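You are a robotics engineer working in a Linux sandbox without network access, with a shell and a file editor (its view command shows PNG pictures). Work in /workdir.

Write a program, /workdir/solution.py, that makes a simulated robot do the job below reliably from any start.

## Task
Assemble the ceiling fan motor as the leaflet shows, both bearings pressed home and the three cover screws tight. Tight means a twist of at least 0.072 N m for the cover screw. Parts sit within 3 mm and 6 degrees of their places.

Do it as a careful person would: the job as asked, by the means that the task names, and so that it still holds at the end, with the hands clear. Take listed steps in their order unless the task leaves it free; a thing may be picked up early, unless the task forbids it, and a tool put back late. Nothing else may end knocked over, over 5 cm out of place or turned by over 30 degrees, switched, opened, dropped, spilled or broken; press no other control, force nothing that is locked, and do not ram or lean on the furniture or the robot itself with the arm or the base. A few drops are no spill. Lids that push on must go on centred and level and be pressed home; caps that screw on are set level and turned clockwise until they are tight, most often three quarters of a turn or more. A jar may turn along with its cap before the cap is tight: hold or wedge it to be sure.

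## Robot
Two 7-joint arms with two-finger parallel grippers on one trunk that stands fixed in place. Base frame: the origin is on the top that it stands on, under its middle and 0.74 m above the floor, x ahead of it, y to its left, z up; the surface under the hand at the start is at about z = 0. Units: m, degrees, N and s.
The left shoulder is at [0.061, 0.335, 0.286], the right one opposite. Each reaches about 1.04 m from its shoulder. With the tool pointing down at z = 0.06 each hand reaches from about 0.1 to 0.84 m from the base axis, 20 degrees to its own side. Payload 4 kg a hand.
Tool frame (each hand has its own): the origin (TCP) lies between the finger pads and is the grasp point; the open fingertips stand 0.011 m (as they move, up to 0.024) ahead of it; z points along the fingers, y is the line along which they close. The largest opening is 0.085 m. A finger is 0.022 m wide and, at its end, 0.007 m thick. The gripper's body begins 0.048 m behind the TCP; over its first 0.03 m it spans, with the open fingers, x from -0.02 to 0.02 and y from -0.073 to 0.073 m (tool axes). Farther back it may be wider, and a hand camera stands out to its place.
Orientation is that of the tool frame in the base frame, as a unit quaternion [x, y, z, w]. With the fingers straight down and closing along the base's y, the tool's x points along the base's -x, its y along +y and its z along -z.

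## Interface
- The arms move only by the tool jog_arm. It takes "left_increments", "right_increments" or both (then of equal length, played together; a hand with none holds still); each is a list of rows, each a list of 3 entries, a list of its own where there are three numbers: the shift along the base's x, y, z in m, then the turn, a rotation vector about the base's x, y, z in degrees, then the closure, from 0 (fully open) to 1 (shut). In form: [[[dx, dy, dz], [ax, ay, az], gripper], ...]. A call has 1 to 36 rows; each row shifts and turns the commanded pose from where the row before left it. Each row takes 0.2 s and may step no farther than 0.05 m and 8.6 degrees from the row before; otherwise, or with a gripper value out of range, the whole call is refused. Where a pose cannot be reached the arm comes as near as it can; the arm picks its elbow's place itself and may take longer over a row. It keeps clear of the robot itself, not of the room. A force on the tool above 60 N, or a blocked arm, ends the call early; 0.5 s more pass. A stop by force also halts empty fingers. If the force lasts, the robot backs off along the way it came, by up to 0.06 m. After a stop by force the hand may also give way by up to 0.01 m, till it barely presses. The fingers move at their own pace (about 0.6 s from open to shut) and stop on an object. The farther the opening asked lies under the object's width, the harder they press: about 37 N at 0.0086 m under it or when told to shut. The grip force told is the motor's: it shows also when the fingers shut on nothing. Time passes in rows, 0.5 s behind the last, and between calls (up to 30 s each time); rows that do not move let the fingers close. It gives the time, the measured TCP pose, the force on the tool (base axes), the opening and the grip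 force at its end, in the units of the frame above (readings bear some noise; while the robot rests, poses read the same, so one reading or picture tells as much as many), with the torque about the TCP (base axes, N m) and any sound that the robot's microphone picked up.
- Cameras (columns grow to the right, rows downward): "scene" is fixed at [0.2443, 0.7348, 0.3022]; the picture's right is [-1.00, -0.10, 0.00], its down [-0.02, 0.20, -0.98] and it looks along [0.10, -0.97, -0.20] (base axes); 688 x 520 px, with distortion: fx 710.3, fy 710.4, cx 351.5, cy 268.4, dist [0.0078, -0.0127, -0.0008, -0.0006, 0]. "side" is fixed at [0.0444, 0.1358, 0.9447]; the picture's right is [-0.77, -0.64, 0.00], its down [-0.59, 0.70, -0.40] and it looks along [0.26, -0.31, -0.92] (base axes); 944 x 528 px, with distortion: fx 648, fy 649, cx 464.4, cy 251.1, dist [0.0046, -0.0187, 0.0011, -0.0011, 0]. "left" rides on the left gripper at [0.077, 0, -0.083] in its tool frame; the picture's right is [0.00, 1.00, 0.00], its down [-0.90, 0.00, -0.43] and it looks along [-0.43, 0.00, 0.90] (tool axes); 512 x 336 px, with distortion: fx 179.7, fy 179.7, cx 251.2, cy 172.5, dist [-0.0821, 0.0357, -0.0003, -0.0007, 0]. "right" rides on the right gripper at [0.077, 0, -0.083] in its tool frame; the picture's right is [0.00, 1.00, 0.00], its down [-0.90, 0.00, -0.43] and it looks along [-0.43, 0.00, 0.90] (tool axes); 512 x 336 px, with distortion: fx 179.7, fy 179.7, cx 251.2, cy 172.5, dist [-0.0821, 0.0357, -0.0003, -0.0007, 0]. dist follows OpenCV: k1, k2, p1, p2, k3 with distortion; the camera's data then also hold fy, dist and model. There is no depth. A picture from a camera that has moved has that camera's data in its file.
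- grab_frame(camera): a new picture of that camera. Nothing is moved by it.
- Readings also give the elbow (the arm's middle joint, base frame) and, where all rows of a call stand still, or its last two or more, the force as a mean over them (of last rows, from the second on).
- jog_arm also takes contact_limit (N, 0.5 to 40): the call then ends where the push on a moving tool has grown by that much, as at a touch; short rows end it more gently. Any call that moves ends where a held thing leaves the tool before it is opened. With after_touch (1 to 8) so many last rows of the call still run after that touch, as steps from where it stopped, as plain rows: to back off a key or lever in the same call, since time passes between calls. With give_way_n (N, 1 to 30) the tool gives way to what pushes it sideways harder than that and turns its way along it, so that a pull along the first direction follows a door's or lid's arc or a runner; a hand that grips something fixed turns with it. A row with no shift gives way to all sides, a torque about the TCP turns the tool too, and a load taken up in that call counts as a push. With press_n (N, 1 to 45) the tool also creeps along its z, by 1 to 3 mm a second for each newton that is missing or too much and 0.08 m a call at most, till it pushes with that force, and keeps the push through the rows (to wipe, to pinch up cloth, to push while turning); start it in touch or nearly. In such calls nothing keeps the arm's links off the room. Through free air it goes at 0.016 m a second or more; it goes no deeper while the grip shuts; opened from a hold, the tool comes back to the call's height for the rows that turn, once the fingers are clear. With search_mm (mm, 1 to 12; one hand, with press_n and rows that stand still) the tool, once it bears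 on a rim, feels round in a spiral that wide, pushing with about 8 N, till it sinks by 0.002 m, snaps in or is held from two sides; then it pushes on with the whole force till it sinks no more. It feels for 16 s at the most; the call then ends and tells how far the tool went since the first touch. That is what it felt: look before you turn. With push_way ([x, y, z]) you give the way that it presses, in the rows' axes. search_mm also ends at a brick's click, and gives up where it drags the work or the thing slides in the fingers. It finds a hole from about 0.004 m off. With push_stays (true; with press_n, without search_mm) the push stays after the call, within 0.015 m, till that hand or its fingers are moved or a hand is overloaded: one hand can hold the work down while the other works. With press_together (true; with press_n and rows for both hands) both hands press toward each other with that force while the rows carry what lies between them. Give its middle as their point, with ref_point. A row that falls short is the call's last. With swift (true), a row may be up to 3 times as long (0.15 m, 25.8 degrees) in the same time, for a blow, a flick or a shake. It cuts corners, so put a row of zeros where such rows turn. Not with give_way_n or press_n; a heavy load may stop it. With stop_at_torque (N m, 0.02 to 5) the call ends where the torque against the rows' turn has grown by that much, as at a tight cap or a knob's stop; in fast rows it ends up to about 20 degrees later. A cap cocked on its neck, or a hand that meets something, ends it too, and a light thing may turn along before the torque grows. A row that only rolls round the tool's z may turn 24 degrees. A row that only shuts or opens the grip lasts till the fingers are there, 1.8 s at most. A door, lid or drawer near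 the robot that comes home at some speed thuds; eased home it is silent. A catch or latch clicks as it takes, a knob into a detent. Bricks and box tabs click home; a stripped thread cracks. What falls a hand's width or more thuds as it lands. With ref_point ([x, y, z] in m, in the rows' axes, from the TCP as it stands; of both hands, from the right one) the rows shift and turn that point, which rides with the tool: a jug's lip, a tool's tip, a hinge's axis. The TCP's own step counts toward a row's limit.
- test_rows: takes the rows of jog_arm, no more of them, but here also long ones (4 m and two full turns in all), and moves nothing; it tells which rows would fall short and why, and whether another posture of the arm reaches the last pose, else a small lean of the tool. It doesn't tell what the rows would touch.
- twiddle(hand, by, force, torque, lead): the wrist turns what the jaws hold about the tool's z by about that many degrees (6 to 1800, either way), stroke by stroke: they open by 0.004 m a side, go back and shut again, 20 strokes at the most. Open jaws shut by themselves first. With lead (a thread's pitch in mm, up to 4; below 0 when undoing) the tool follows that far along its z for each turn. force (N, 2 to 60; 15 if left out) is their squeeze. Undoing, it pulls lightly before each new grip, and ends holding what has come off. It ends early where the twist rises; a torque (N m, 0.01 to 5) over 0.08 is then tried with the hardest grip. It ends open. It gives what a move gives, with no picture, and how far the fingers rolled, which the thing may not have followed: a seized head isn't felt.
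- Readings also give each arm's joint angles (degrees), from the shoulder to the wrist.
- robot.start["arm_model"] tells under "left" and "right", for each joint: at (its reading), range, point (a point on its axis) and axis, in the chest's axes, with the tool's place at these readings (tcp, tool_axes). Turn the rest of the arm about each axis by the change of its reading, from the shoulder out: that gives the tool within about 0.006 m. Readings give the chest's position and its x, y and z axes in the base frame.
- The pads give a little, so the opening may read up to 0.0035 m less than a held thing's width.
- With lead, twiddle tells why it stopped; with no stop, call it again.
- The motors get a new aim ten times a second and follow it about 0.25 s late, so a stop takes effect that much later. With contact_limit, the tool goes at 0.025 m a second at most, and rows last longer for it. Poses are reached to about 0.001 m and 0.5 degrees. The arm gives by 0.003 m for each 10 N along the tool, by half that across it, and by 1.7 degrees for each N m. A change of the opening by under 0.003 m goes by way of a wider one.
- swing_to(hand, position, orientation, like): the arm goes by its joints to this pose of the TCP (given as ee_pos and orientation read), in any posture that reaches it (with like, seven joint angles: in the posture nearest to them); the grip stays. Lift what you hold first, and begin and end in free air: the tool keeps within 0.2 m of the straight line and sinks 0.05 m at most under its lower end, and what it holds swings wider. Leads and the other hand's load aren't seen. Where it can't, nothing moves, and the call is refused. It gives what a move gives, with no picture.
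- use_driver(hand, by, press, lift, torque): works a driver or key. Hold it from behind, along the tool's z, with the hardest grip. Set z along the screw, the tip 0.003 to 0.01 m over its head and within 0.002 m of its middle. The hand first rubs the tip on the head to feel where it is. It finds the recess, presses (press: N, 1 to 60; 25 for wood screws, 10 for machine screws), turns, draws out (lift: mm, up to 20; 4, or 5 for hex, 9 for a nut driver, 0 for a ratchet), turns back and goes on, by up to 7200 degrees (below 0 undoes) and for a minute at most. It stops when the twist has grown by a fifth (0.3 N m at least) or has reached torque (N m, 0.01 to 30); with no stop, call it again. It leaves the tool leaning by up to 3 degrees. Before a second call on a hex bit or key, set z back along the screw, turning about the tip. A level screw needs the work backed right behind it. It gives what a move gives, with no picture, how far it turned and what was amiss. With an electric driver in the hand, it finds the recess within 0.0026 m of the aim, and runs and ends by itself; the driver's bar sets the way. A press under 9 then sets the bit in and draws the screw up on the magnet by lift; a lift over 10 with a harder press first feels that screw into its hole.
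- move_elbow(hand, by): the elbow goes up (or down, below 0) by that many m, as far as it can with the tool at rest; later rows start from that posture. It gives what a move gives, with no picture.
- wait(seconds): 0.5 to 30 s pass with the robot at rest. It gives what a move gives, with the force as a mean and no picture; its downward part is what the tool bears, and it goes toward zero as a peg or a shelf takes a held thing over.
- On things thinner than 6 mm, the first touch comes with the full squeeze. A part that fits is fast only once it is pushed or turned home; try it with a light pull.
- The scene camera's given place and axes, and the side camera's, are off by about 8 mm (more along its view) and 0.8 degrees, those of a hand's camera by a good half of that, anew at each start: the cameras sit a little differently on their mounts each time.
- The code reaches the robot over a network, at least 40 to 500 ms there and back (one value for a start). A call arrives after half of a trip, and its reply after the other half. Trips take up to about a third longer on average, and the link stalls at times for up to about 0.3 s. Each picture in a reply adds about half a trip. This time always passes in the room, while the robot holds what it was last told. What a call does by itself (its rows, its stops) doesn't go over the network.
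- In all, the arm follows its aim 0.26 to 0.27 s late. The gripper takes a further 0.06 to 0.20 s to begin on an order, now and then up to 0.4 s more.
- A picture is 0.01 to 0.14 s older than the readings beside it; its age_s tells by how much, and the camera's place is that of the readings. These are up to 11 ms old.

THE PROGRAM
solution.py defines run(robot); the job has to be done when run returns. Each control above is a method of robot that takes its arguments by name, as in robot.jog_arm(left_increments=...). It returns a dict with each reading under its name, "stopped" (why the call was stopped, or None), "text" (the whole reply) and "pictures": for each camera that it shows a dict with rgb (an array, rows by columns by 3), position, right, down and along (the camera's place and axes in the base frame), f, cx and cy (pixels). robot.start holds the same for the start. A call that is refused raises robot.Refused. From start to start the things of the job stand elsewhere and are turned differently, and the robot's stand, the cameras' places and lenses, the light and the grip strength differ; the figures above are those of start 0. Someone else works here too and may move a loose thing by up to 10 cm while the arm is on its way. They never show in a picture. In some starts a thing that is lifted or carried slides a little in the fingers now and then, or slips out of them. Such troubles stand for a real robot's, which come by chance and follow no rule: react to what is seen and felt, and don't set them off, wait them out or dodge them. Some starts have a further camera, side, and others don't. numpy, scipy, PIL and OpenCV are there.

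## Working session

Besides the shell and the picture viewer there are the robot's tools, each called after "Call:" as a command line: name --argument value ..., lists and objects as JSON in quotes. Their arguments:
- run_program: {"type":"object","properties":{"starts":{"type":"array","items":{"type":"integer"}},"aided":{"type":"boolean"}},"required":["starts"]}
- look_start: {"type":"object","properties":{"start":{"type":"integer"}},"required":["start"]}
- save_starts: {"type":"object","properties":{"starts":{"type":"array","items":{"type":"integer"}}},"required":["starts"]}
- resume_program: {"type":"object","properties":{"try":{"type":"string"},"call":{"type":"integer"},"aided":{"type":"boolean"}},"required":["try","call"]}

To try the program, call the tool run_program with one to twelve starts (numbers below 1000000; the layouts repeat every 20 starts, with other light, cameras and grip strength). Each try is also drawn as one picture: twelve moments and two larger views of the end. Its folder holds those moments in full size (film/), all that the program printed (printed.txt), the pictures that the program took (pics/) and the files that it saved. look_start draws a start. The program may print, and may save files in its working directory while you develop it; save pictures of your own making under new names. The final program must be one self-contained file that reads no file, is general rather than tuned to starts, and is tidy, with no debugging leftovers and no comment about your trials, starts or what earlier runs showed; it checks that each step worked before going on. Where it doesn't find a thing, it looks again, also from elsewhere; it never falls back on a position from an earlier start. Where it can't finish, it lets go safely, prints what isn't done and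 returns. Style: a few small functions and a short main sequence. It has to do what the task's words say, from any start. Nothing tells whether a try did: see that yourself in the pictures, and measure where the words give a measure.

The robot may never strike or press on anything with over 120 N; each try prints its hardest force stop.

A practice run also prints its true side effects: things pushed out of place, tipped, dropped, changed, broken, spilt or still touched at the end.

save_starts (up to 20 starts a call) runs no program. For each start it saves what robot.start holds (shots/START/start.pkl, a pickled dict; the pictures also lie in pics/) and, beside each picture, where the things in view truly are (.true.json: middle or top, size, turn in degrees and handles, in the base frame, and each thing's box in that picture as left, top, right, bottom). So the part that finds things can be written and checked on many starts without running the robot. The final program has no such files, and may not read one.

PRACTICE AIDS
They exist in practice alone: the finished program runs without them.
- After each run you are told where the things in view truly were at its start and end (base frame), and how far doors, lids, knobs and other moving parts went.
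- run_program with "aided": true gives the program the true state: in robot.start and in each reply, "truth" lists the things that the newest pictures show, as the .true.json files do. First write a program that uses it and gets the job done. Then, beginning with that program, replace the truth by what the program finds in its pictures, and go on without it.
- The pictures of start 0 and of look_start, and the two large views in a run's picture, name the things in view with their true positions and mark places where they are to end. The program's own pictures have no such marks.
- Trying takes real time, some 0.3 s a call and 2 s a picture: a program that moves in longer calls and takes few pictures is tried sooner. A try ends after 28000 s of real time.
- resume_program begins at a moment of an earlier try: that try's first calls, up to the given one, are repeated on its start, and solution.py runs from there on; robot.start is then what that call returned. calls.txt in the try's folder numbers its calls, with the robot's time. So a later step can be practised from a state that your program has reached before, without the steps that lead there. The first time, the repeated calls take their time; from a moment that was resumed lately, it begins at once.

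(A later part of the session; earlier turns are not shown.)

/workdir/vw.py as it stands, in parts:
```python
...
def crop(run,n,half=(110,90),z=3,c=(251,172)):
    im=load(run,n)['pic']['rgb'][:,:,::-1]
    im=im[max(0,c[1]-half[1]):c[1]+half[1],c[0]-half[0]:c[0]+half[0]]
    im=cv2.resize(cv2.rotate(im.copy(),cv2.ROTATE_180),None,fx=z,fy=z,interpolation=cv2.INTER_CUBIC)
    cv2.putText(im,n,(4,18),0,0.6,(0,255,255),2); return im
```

View /workdir/runs/045_start309/film.png

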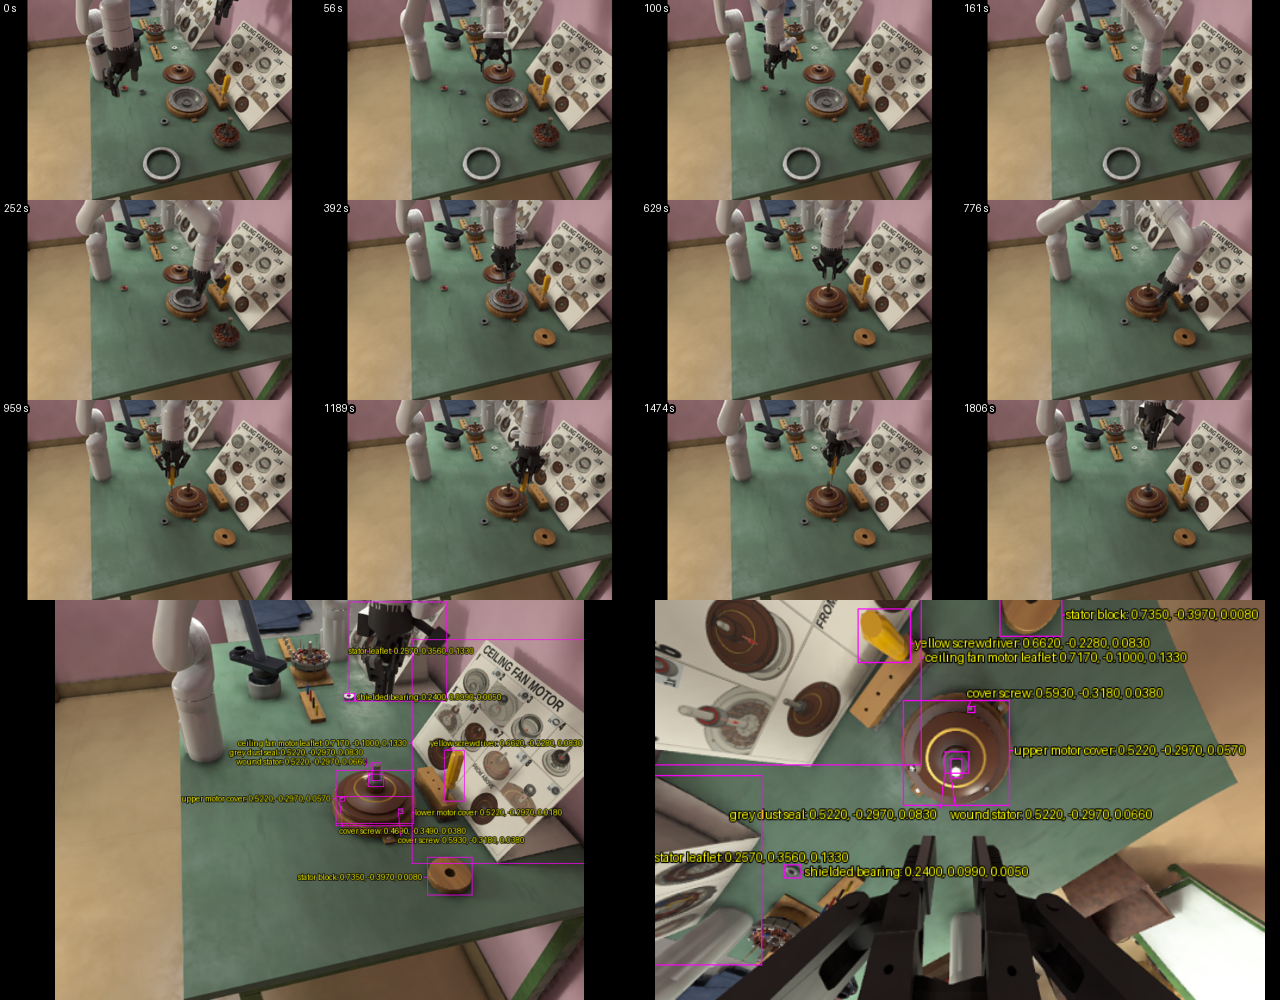

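```bash
cd /workdir && cat > t80.py <<'E'
import glob, os
from PIL import Image, ImageDraw
def pics(s):
    return sorted([(int(os.path.basename(f).split('_')[0]), f) for f in glob.glob(f'runs/045_start{s}/pics/*_right.png')])
def sheet(items, name, cols, box=(106, 20, 406, 250), k=1.5):
    w, h = int((box[2]-box[0])*k), int((box[3]-box[1])*k)
    out = Image.new('RGB', (cols*w, -(-len(items)//cols)*h))
    for i, (tag, f) in enumerate(items):
        im = Image.open(f).convert('RGB').crop(box).resize((w, h), Image.LANCZOS); ImageDraw.Draw(im).text((4, 4), tag, fill='yellow')
        out.paste(im, (i % cols*w, i//cols*h))
    out.save(name)
items = []
for s in (306, 309, 312, 325, 330, 337):
    P = pics(s)
    items += [(f'{s} #{n}', f) for n, f in P[-6:-4]]
sheet(items, 'v/end045.png', 4)
items = []
for s, lo, hi in ((309, 313, 348), (330, 345, 385), (337, 115, 150)):
    sel = [(f'{s} #{n}', f) for n, f in pics(s) if lo <= n <= hi]
    items += sel[-4:]
sheet(items, 'v/drop045.png', 4)
E
python t80.py
```

```text
(no output)
```

View /workdir/v/end045.png

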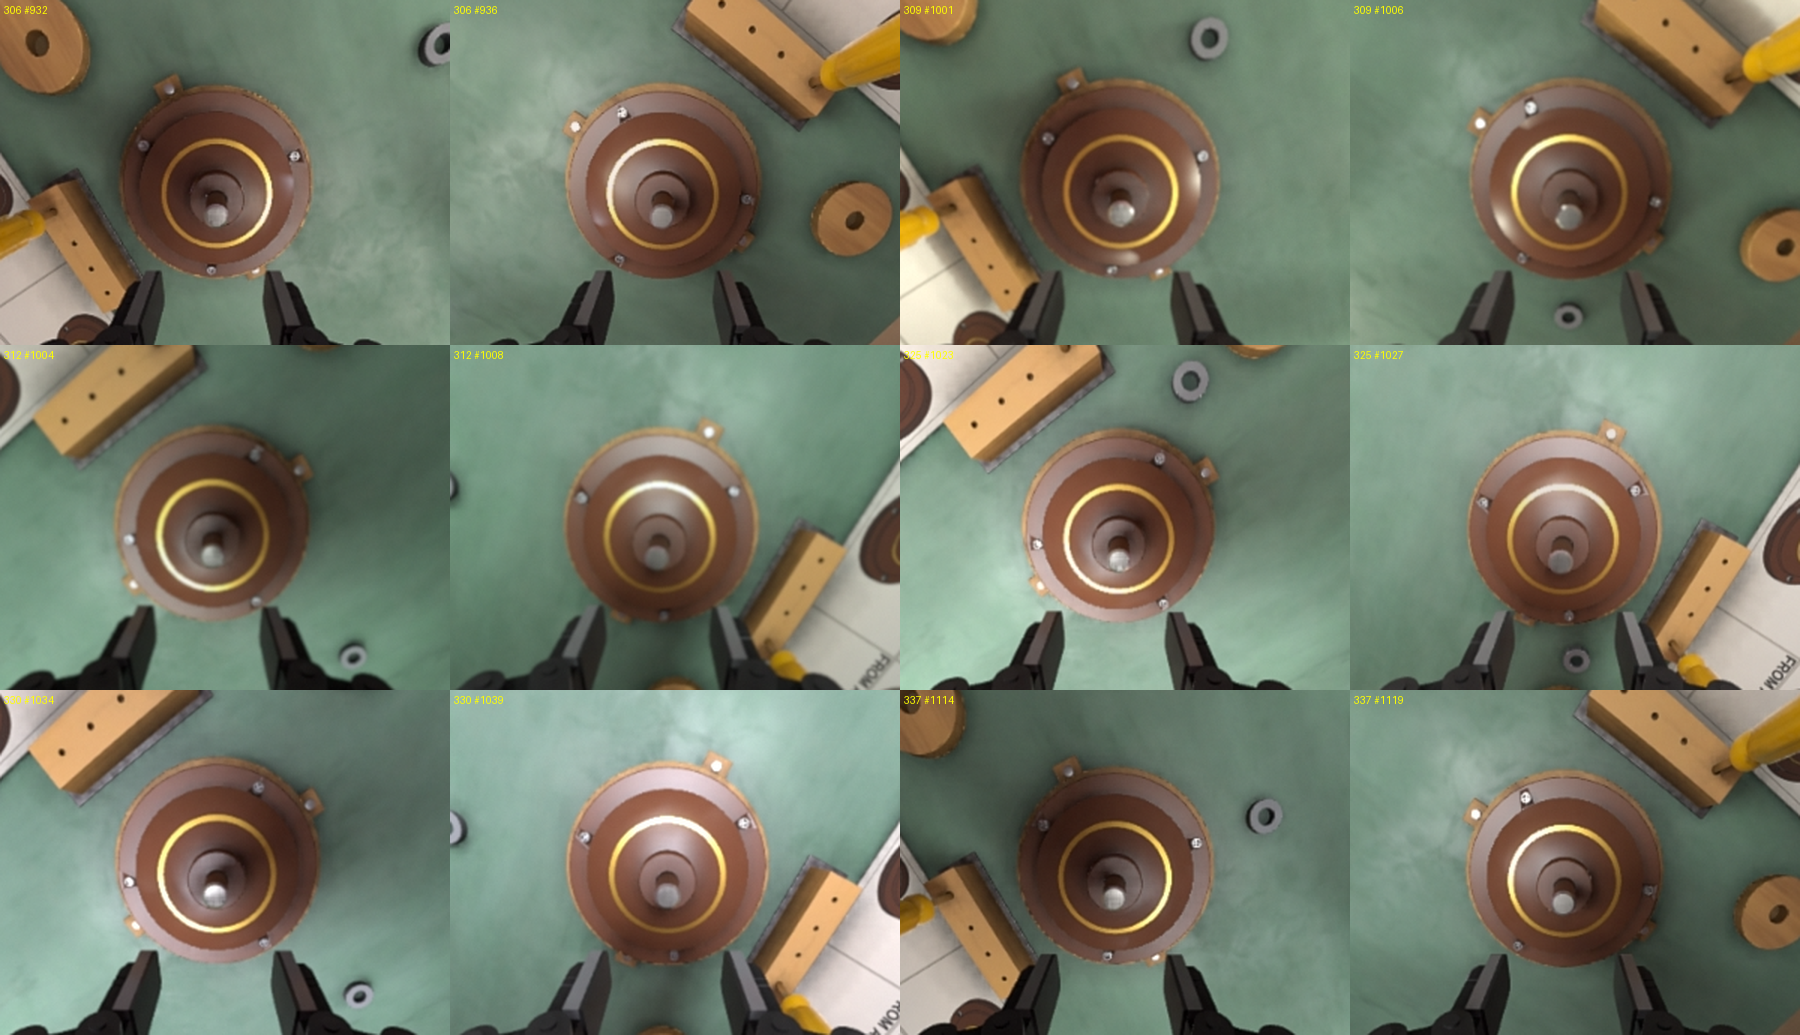

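View /workdir/v/drop045.png

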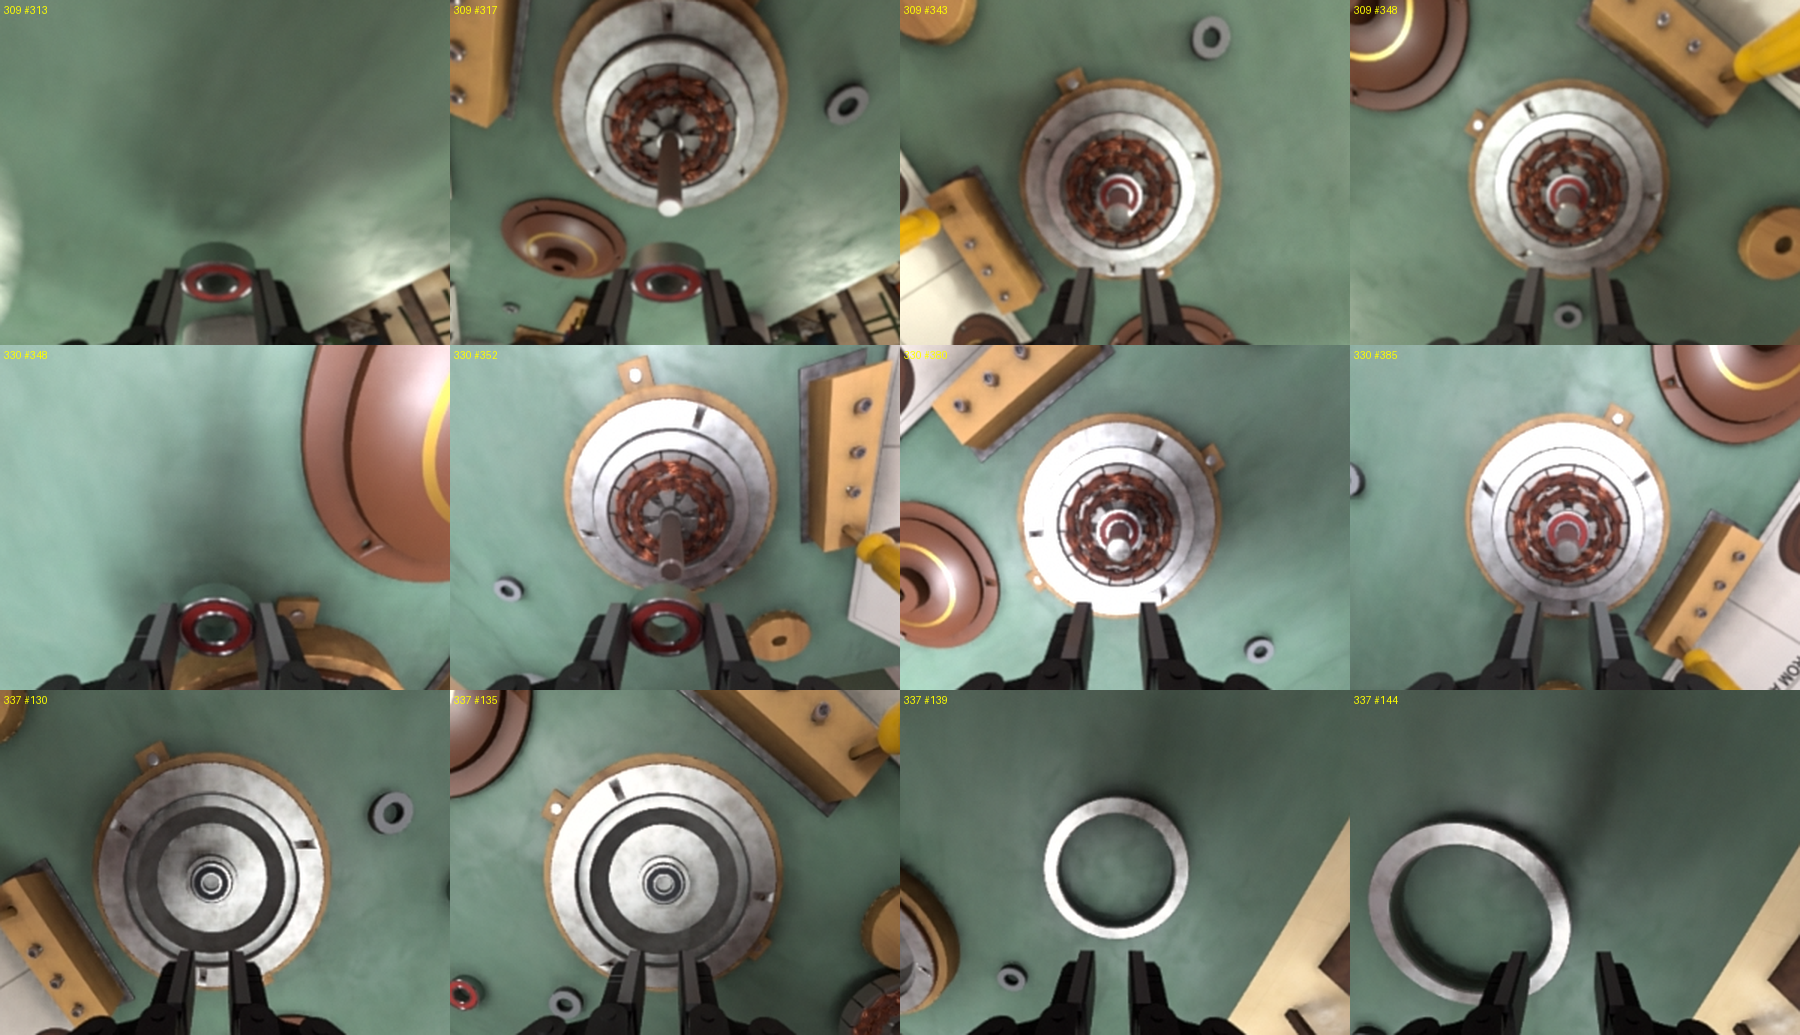

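```bash
cd /workdir && cat > t81.py <<'E'
exec(open('t80.py').read().split('items = []')[0])
items = []
for s, call in ((309, 335), (330, 371), (337, 141), (313, None)):
    lines = open(f'runs/045_start{s}/calls.txt').read().splitlines()
    if call is None: call = [i + 1 for i, l in enumerate(lines) if 'swing_to' in l][1]
    k = sum('grab_frame' in l for l in lines[:call])
    P = pics(s)[1:]
    items += [(f'{s} #{P[i][0]}', P[i][1]) for i in ((k - 2, k - 1, k + 2, k + 4) if s != 313 else (k - 2, k - 1, k, k + 2))]
sheet(items, 'v/drop045b.png', 4, box=(56, 0, 456, 300), k=1.0)
E
python t81.py; cmp solution.py runs/045_start309/solution.py && echo same
```

```text
same
```

View /workdir/v/drop045b.png

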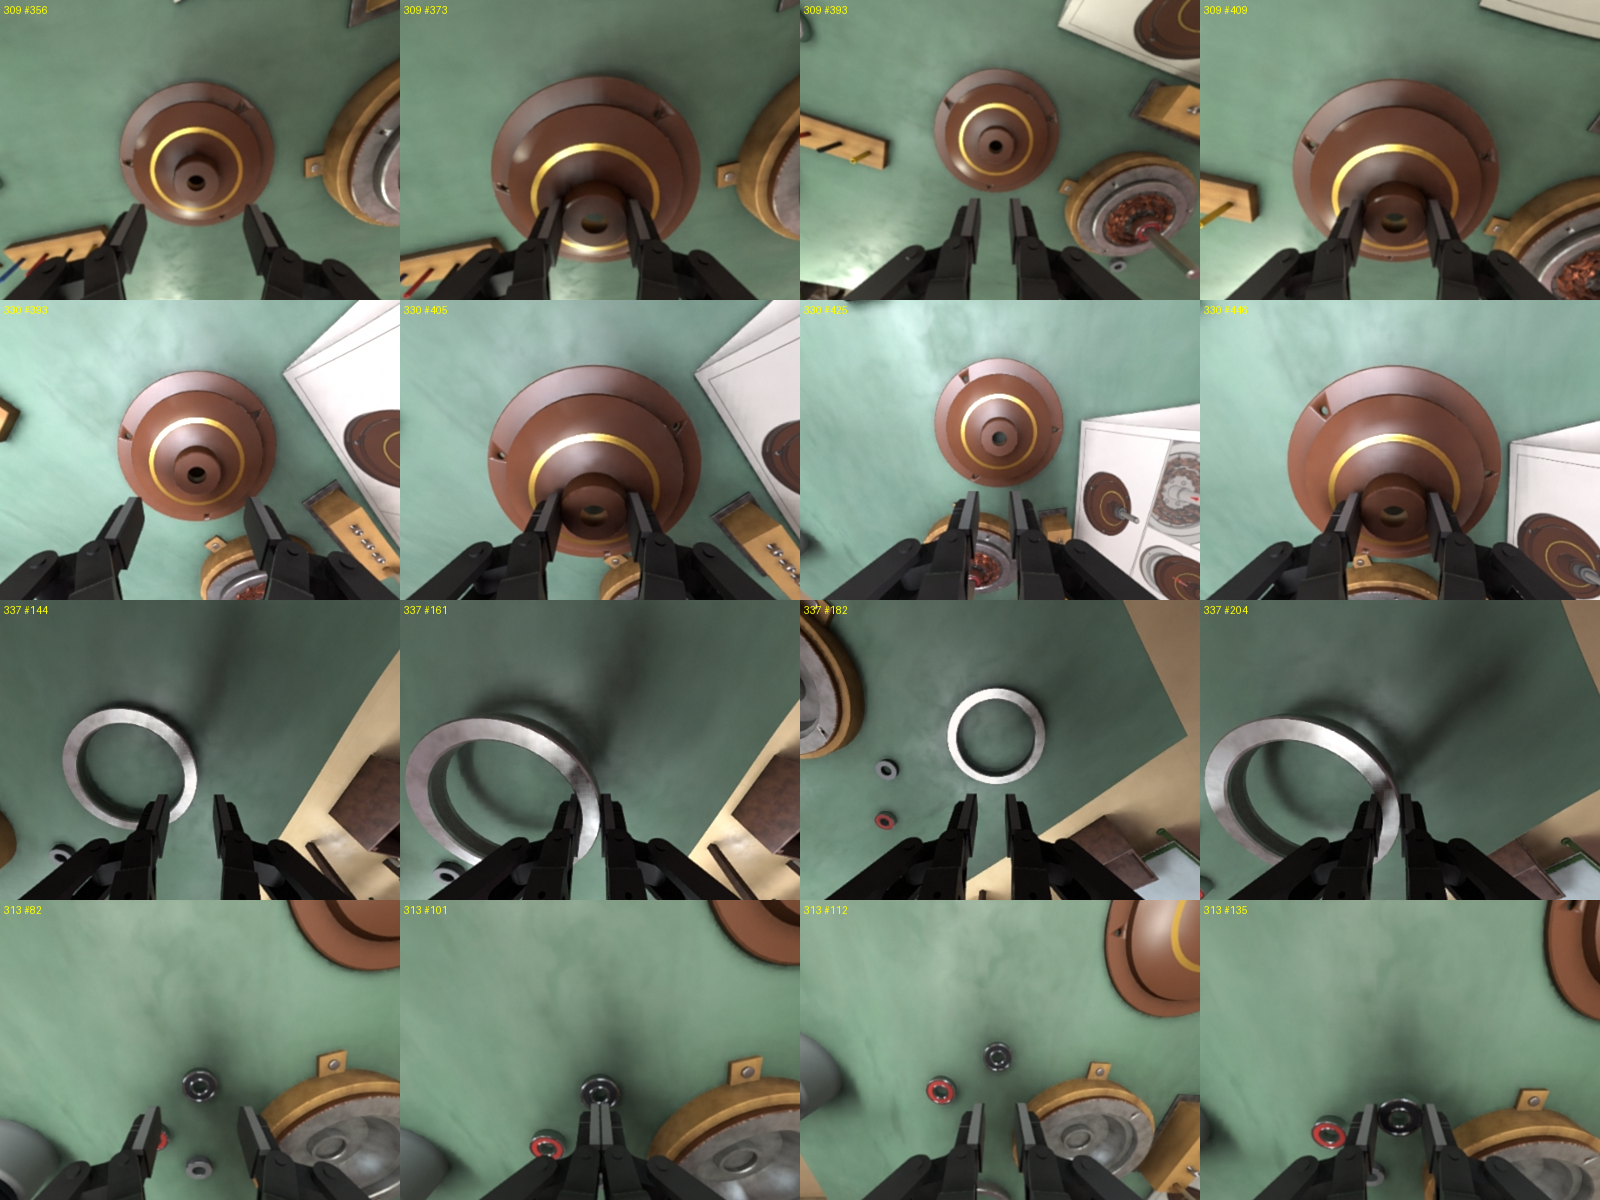

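```bash
cd /workdir && cmp solution.py old/solution045.py && cat > solution.py <<'E'
def run(robot):
    for camera in ('right', 'scene'):
        for t in robot.grab_frame(camera=camera)['truth']:
            if t['name'] in ('rotor ring', 'small black bearing'):
                print(camera, t['name'], t['centre'], 'tilt', t['tilt'])
E
grep -n "grab_frame" runs/045_start313/calls.txt | awk -F: '$1>95 && $1<135' | tr '\n' ';'; echo; grep -n "grab_frame" runs/045_start337/calls.txt | awk -F: '$1>141 && $1<185' | tr '\n' ';'
```

```text
96:96 135.2 s grab_frame;112:112 153.3 s grab_frame;116:116 158.3 s grab_frame;
145:145 223.1 s grab_frame;149:149 230.3 s grab_frame;153:153 236.8 s grab_frame;157:157 241.0 s grab_frame;173:173 261.9 s grab_frame;177:177 269.0 s grab_frame;
```

Call:
resume_program --try "045_start313" --call 125 --aided true

```text
start 313: the program ran to its end; ended at 174 s after 2 calls; force stops 0; side effects: none; picture: runs/046_start313/film.png
truly, at the start (base frame, m): rotor ring middle [0.223, -0.257, 0.009], turned -6.0 degrees; wound stator middle [0.374, -0.277, 0.056], turned -25.0 degrees; upper motor cover middle [0.408, 0.172, 0.021], turned -76.0 degrees; grey dust seal middle [0.21, -0.078, 0.005], turned -77.0 degrees; small black bearing middle [0.239, 0.032, 0.005], turned -122.0 degrees; large red bearing middle [0.175, -0.015, 0.006], turned 17.0 degrees; cover screw middle [0.505, -0.035, 0.041], turned -90.0 degrees; cover screw middle [0.505, -0.065, 0.041], turned -90.0 degrees; cover screw middle [0.505, -0.095, 0.041], turned -90.0 degrees; yellow screwdriver middle [0.505, -0.128, 0.083], turned -90.0 degrees; stator block middle [0.461, -0.29, 0.008], turned -69.0 degrees; ceiling fan motor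 leaflet middle [0.637, -0.08, 0.133], turned -90.0 degrees; lower motor cover middle [0.36, -0.08, 0.018], turned -90.0 degrees; yellow sleeve middle [0.32, 0.31, 0.03], turned -90.0 degrees; black sleeve middle [0.32, 0.35, 0.03], turned -90.0 degrees; red sleeve middle [0.32, 0.39, 0.03], turned -90.0 degrees
truly, at the end (base frame, m): rotor ring middle [0.223, -0.257, 0.009], turned -6.0 degrees; wound stator middle [0.374, -0.277, 0.056], turned -25.0 degrees; upper motor cover middle [0.408, 0.172, 0.021], turned -76.0 degrees; grey dust seal middle [0.21, -0.078, 0.005], turned -77.0 degrees; small black bearing middle [0.36, -0.08, 0.013], turned -132.0 degrees; large red bearing middle [0.175, -0.015, 0.006], turned 17.0 degrees; cover screw middle [0.505, -0.035, 0.041], turned -90.0 degrees; cover screw middle [0.505, -0.065, 0.041], turned -90.0 degrees; cover screw middle [0.505, -0.095, 0.041], turned -90.0 degrees; lower motor cover middle [0.36, -0.08, 0.018], turned -90.0 degrees; yellow screwdriver middle [0.505, -0.128, 0.083], turned -90.0 degrees; stator block middle [0.461, -0.29, 0.008], turned -69.0 degrees; ceiling fan motor leaflet middle [0.637, -0.08, 0.133], turned -90.0 degrees; yellow sleeve middle [0.32, 0.31, 0.03], turned -90.0 degrees; large stator middle [0.36, 0.57, 0.061], turned -90.0 degrees; black sleeve middle [0.32, 0.35, 0.03], turned -90.0 degrees
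right rotor ring [0.223, -0.257, 0.009] tilt 0
right small black bearing [0.36, -0.08, 0.013] tilt 0
scene rotor ring [0.223, -0.257, 0.009] tilt 0
scene small black bearing [0.36, -0.08, 0.013] tilt 0
```

Call:
resume_program --try "045_start337" --call 158 --aided true

```text
start 337: the program ran to its end; ended at 245 s after 2 calls; force stops 0; side effects: none; picture: runs/047_start337/film.png
truly, at the start (base frame, m): rotor ring middle [0.456, -0.559, 0.009], turned -146.0 degrees; wound stator middle [0.717, -0.463, 0.058], turned 25.0 degrees; upper motor cover middle [0.374, -0.116, 0.021], turned -48.0 degrees; grey dust seal middle [0.407, -0.397, 0.005], turned 32.0 degrees; small black bearing middle [0.291, -0.273, 0.005], turned -140.0 degrees; large red bearing middle [0.309, -0.37, 0.006], turned -138.0 degrees; cover screw middle [0.594, -0.162, 0.041], turned -45.0 degrees; cover screw middle [0.615, -0.184, 0.041], turned -45.0 degrees; cover screw middle [0.636, -0.205, 0.041], turned -45.0 degrees; yellow screwdriver middle [0.66, -0.228, 0.083], turned -45.0 degrees; ceiling fan motor leaflet middle [0.719, -0.101, 0.133], turned -45.0 degrees; lower motor cover middle [0.523, -0.297, 0.018], turned -45.0 degrees; yellow sleeve middle [0.219, -0.049, 0.03], turned -45.0 degrees; black sleeve middle [0.191, -0.021, 0.03], turned -45.0 degrees; red sleeve middle [0.163, 0.007, 0.03], turned -45.0 degrees; shielded bearing middle [0.24, 0.099, 0.005], turned -45.0 degrees
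truly, at the end (base frame, m): rotor ring middle [0.457, -0.56, 0.009], turned -145.0 degrees; wound stator middle [0.717, -0.463, 0.058], turned 25.0 degrees; upper motor cover middle [0.374, -0.116, 0.021], turned -48.0 degrees; grey dust seal middle [0.407, -0.397, 0.005], turned 32.0 degrees; small black bearing middle [0.523, -0.297, 0.013], turned -155.0 degrees; large red bearing middle [0.309, -0.37, 0.006], turned -138.0 degrees; cover screw middle [0.594, -0.162, 0.041], turned -45.0 degrees; cover screw middle [0.615, -0.184, 0.041], turned -45.0 degrees; cover screw middle [0.636, -0.205, 0.041], turned -45.0 degrees; lower motor cover middle [0.523, -0.297, 0.018], turned -45.0 degrees; stator leaflet middle [0.257, 0.356, 0.133], turned -45.0 degrees; stator block middle [0.737, -0.375, 0.008], turned -46.0 degrees; shielded bearing middle [0.24, 0.099, 0.005], turned -45.0 degrees; yellow screwdriver middle [0.66, -0.228, 0.083], turned -45.0 degrees
right rotor ring [0.457, -0.56, 0.009] tilt 0
right small black bearing [0.523, -0.297, 0.013] tilt 0
scene rotor ring [0.457, -0.56, 0.009] tilt 0
scene small black bearing [0.523, -0.297, 0.013] tilt 0
```

```bash
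cd /workdir && cp old/solution045.py solution.py && cmp solution.py runs/045_start301/solution.py && echo "final file restored" && tail -12 solution.py
```

```text
final file restored
         ('fit the dust seal', fit_seal)]


def run(robot):
    cell = Cell(robot)
    for index, (_, step) in enumerate(STEPS):
        if not work(cell, step):
            print('Not done:', '; '.join(name for name, _ in STEPS[index:]))
            break
    else:
        print('The motor is assembled.')
    cell.move(at_height(cell.pos, max(cell.pos[2], 0.3)))
```

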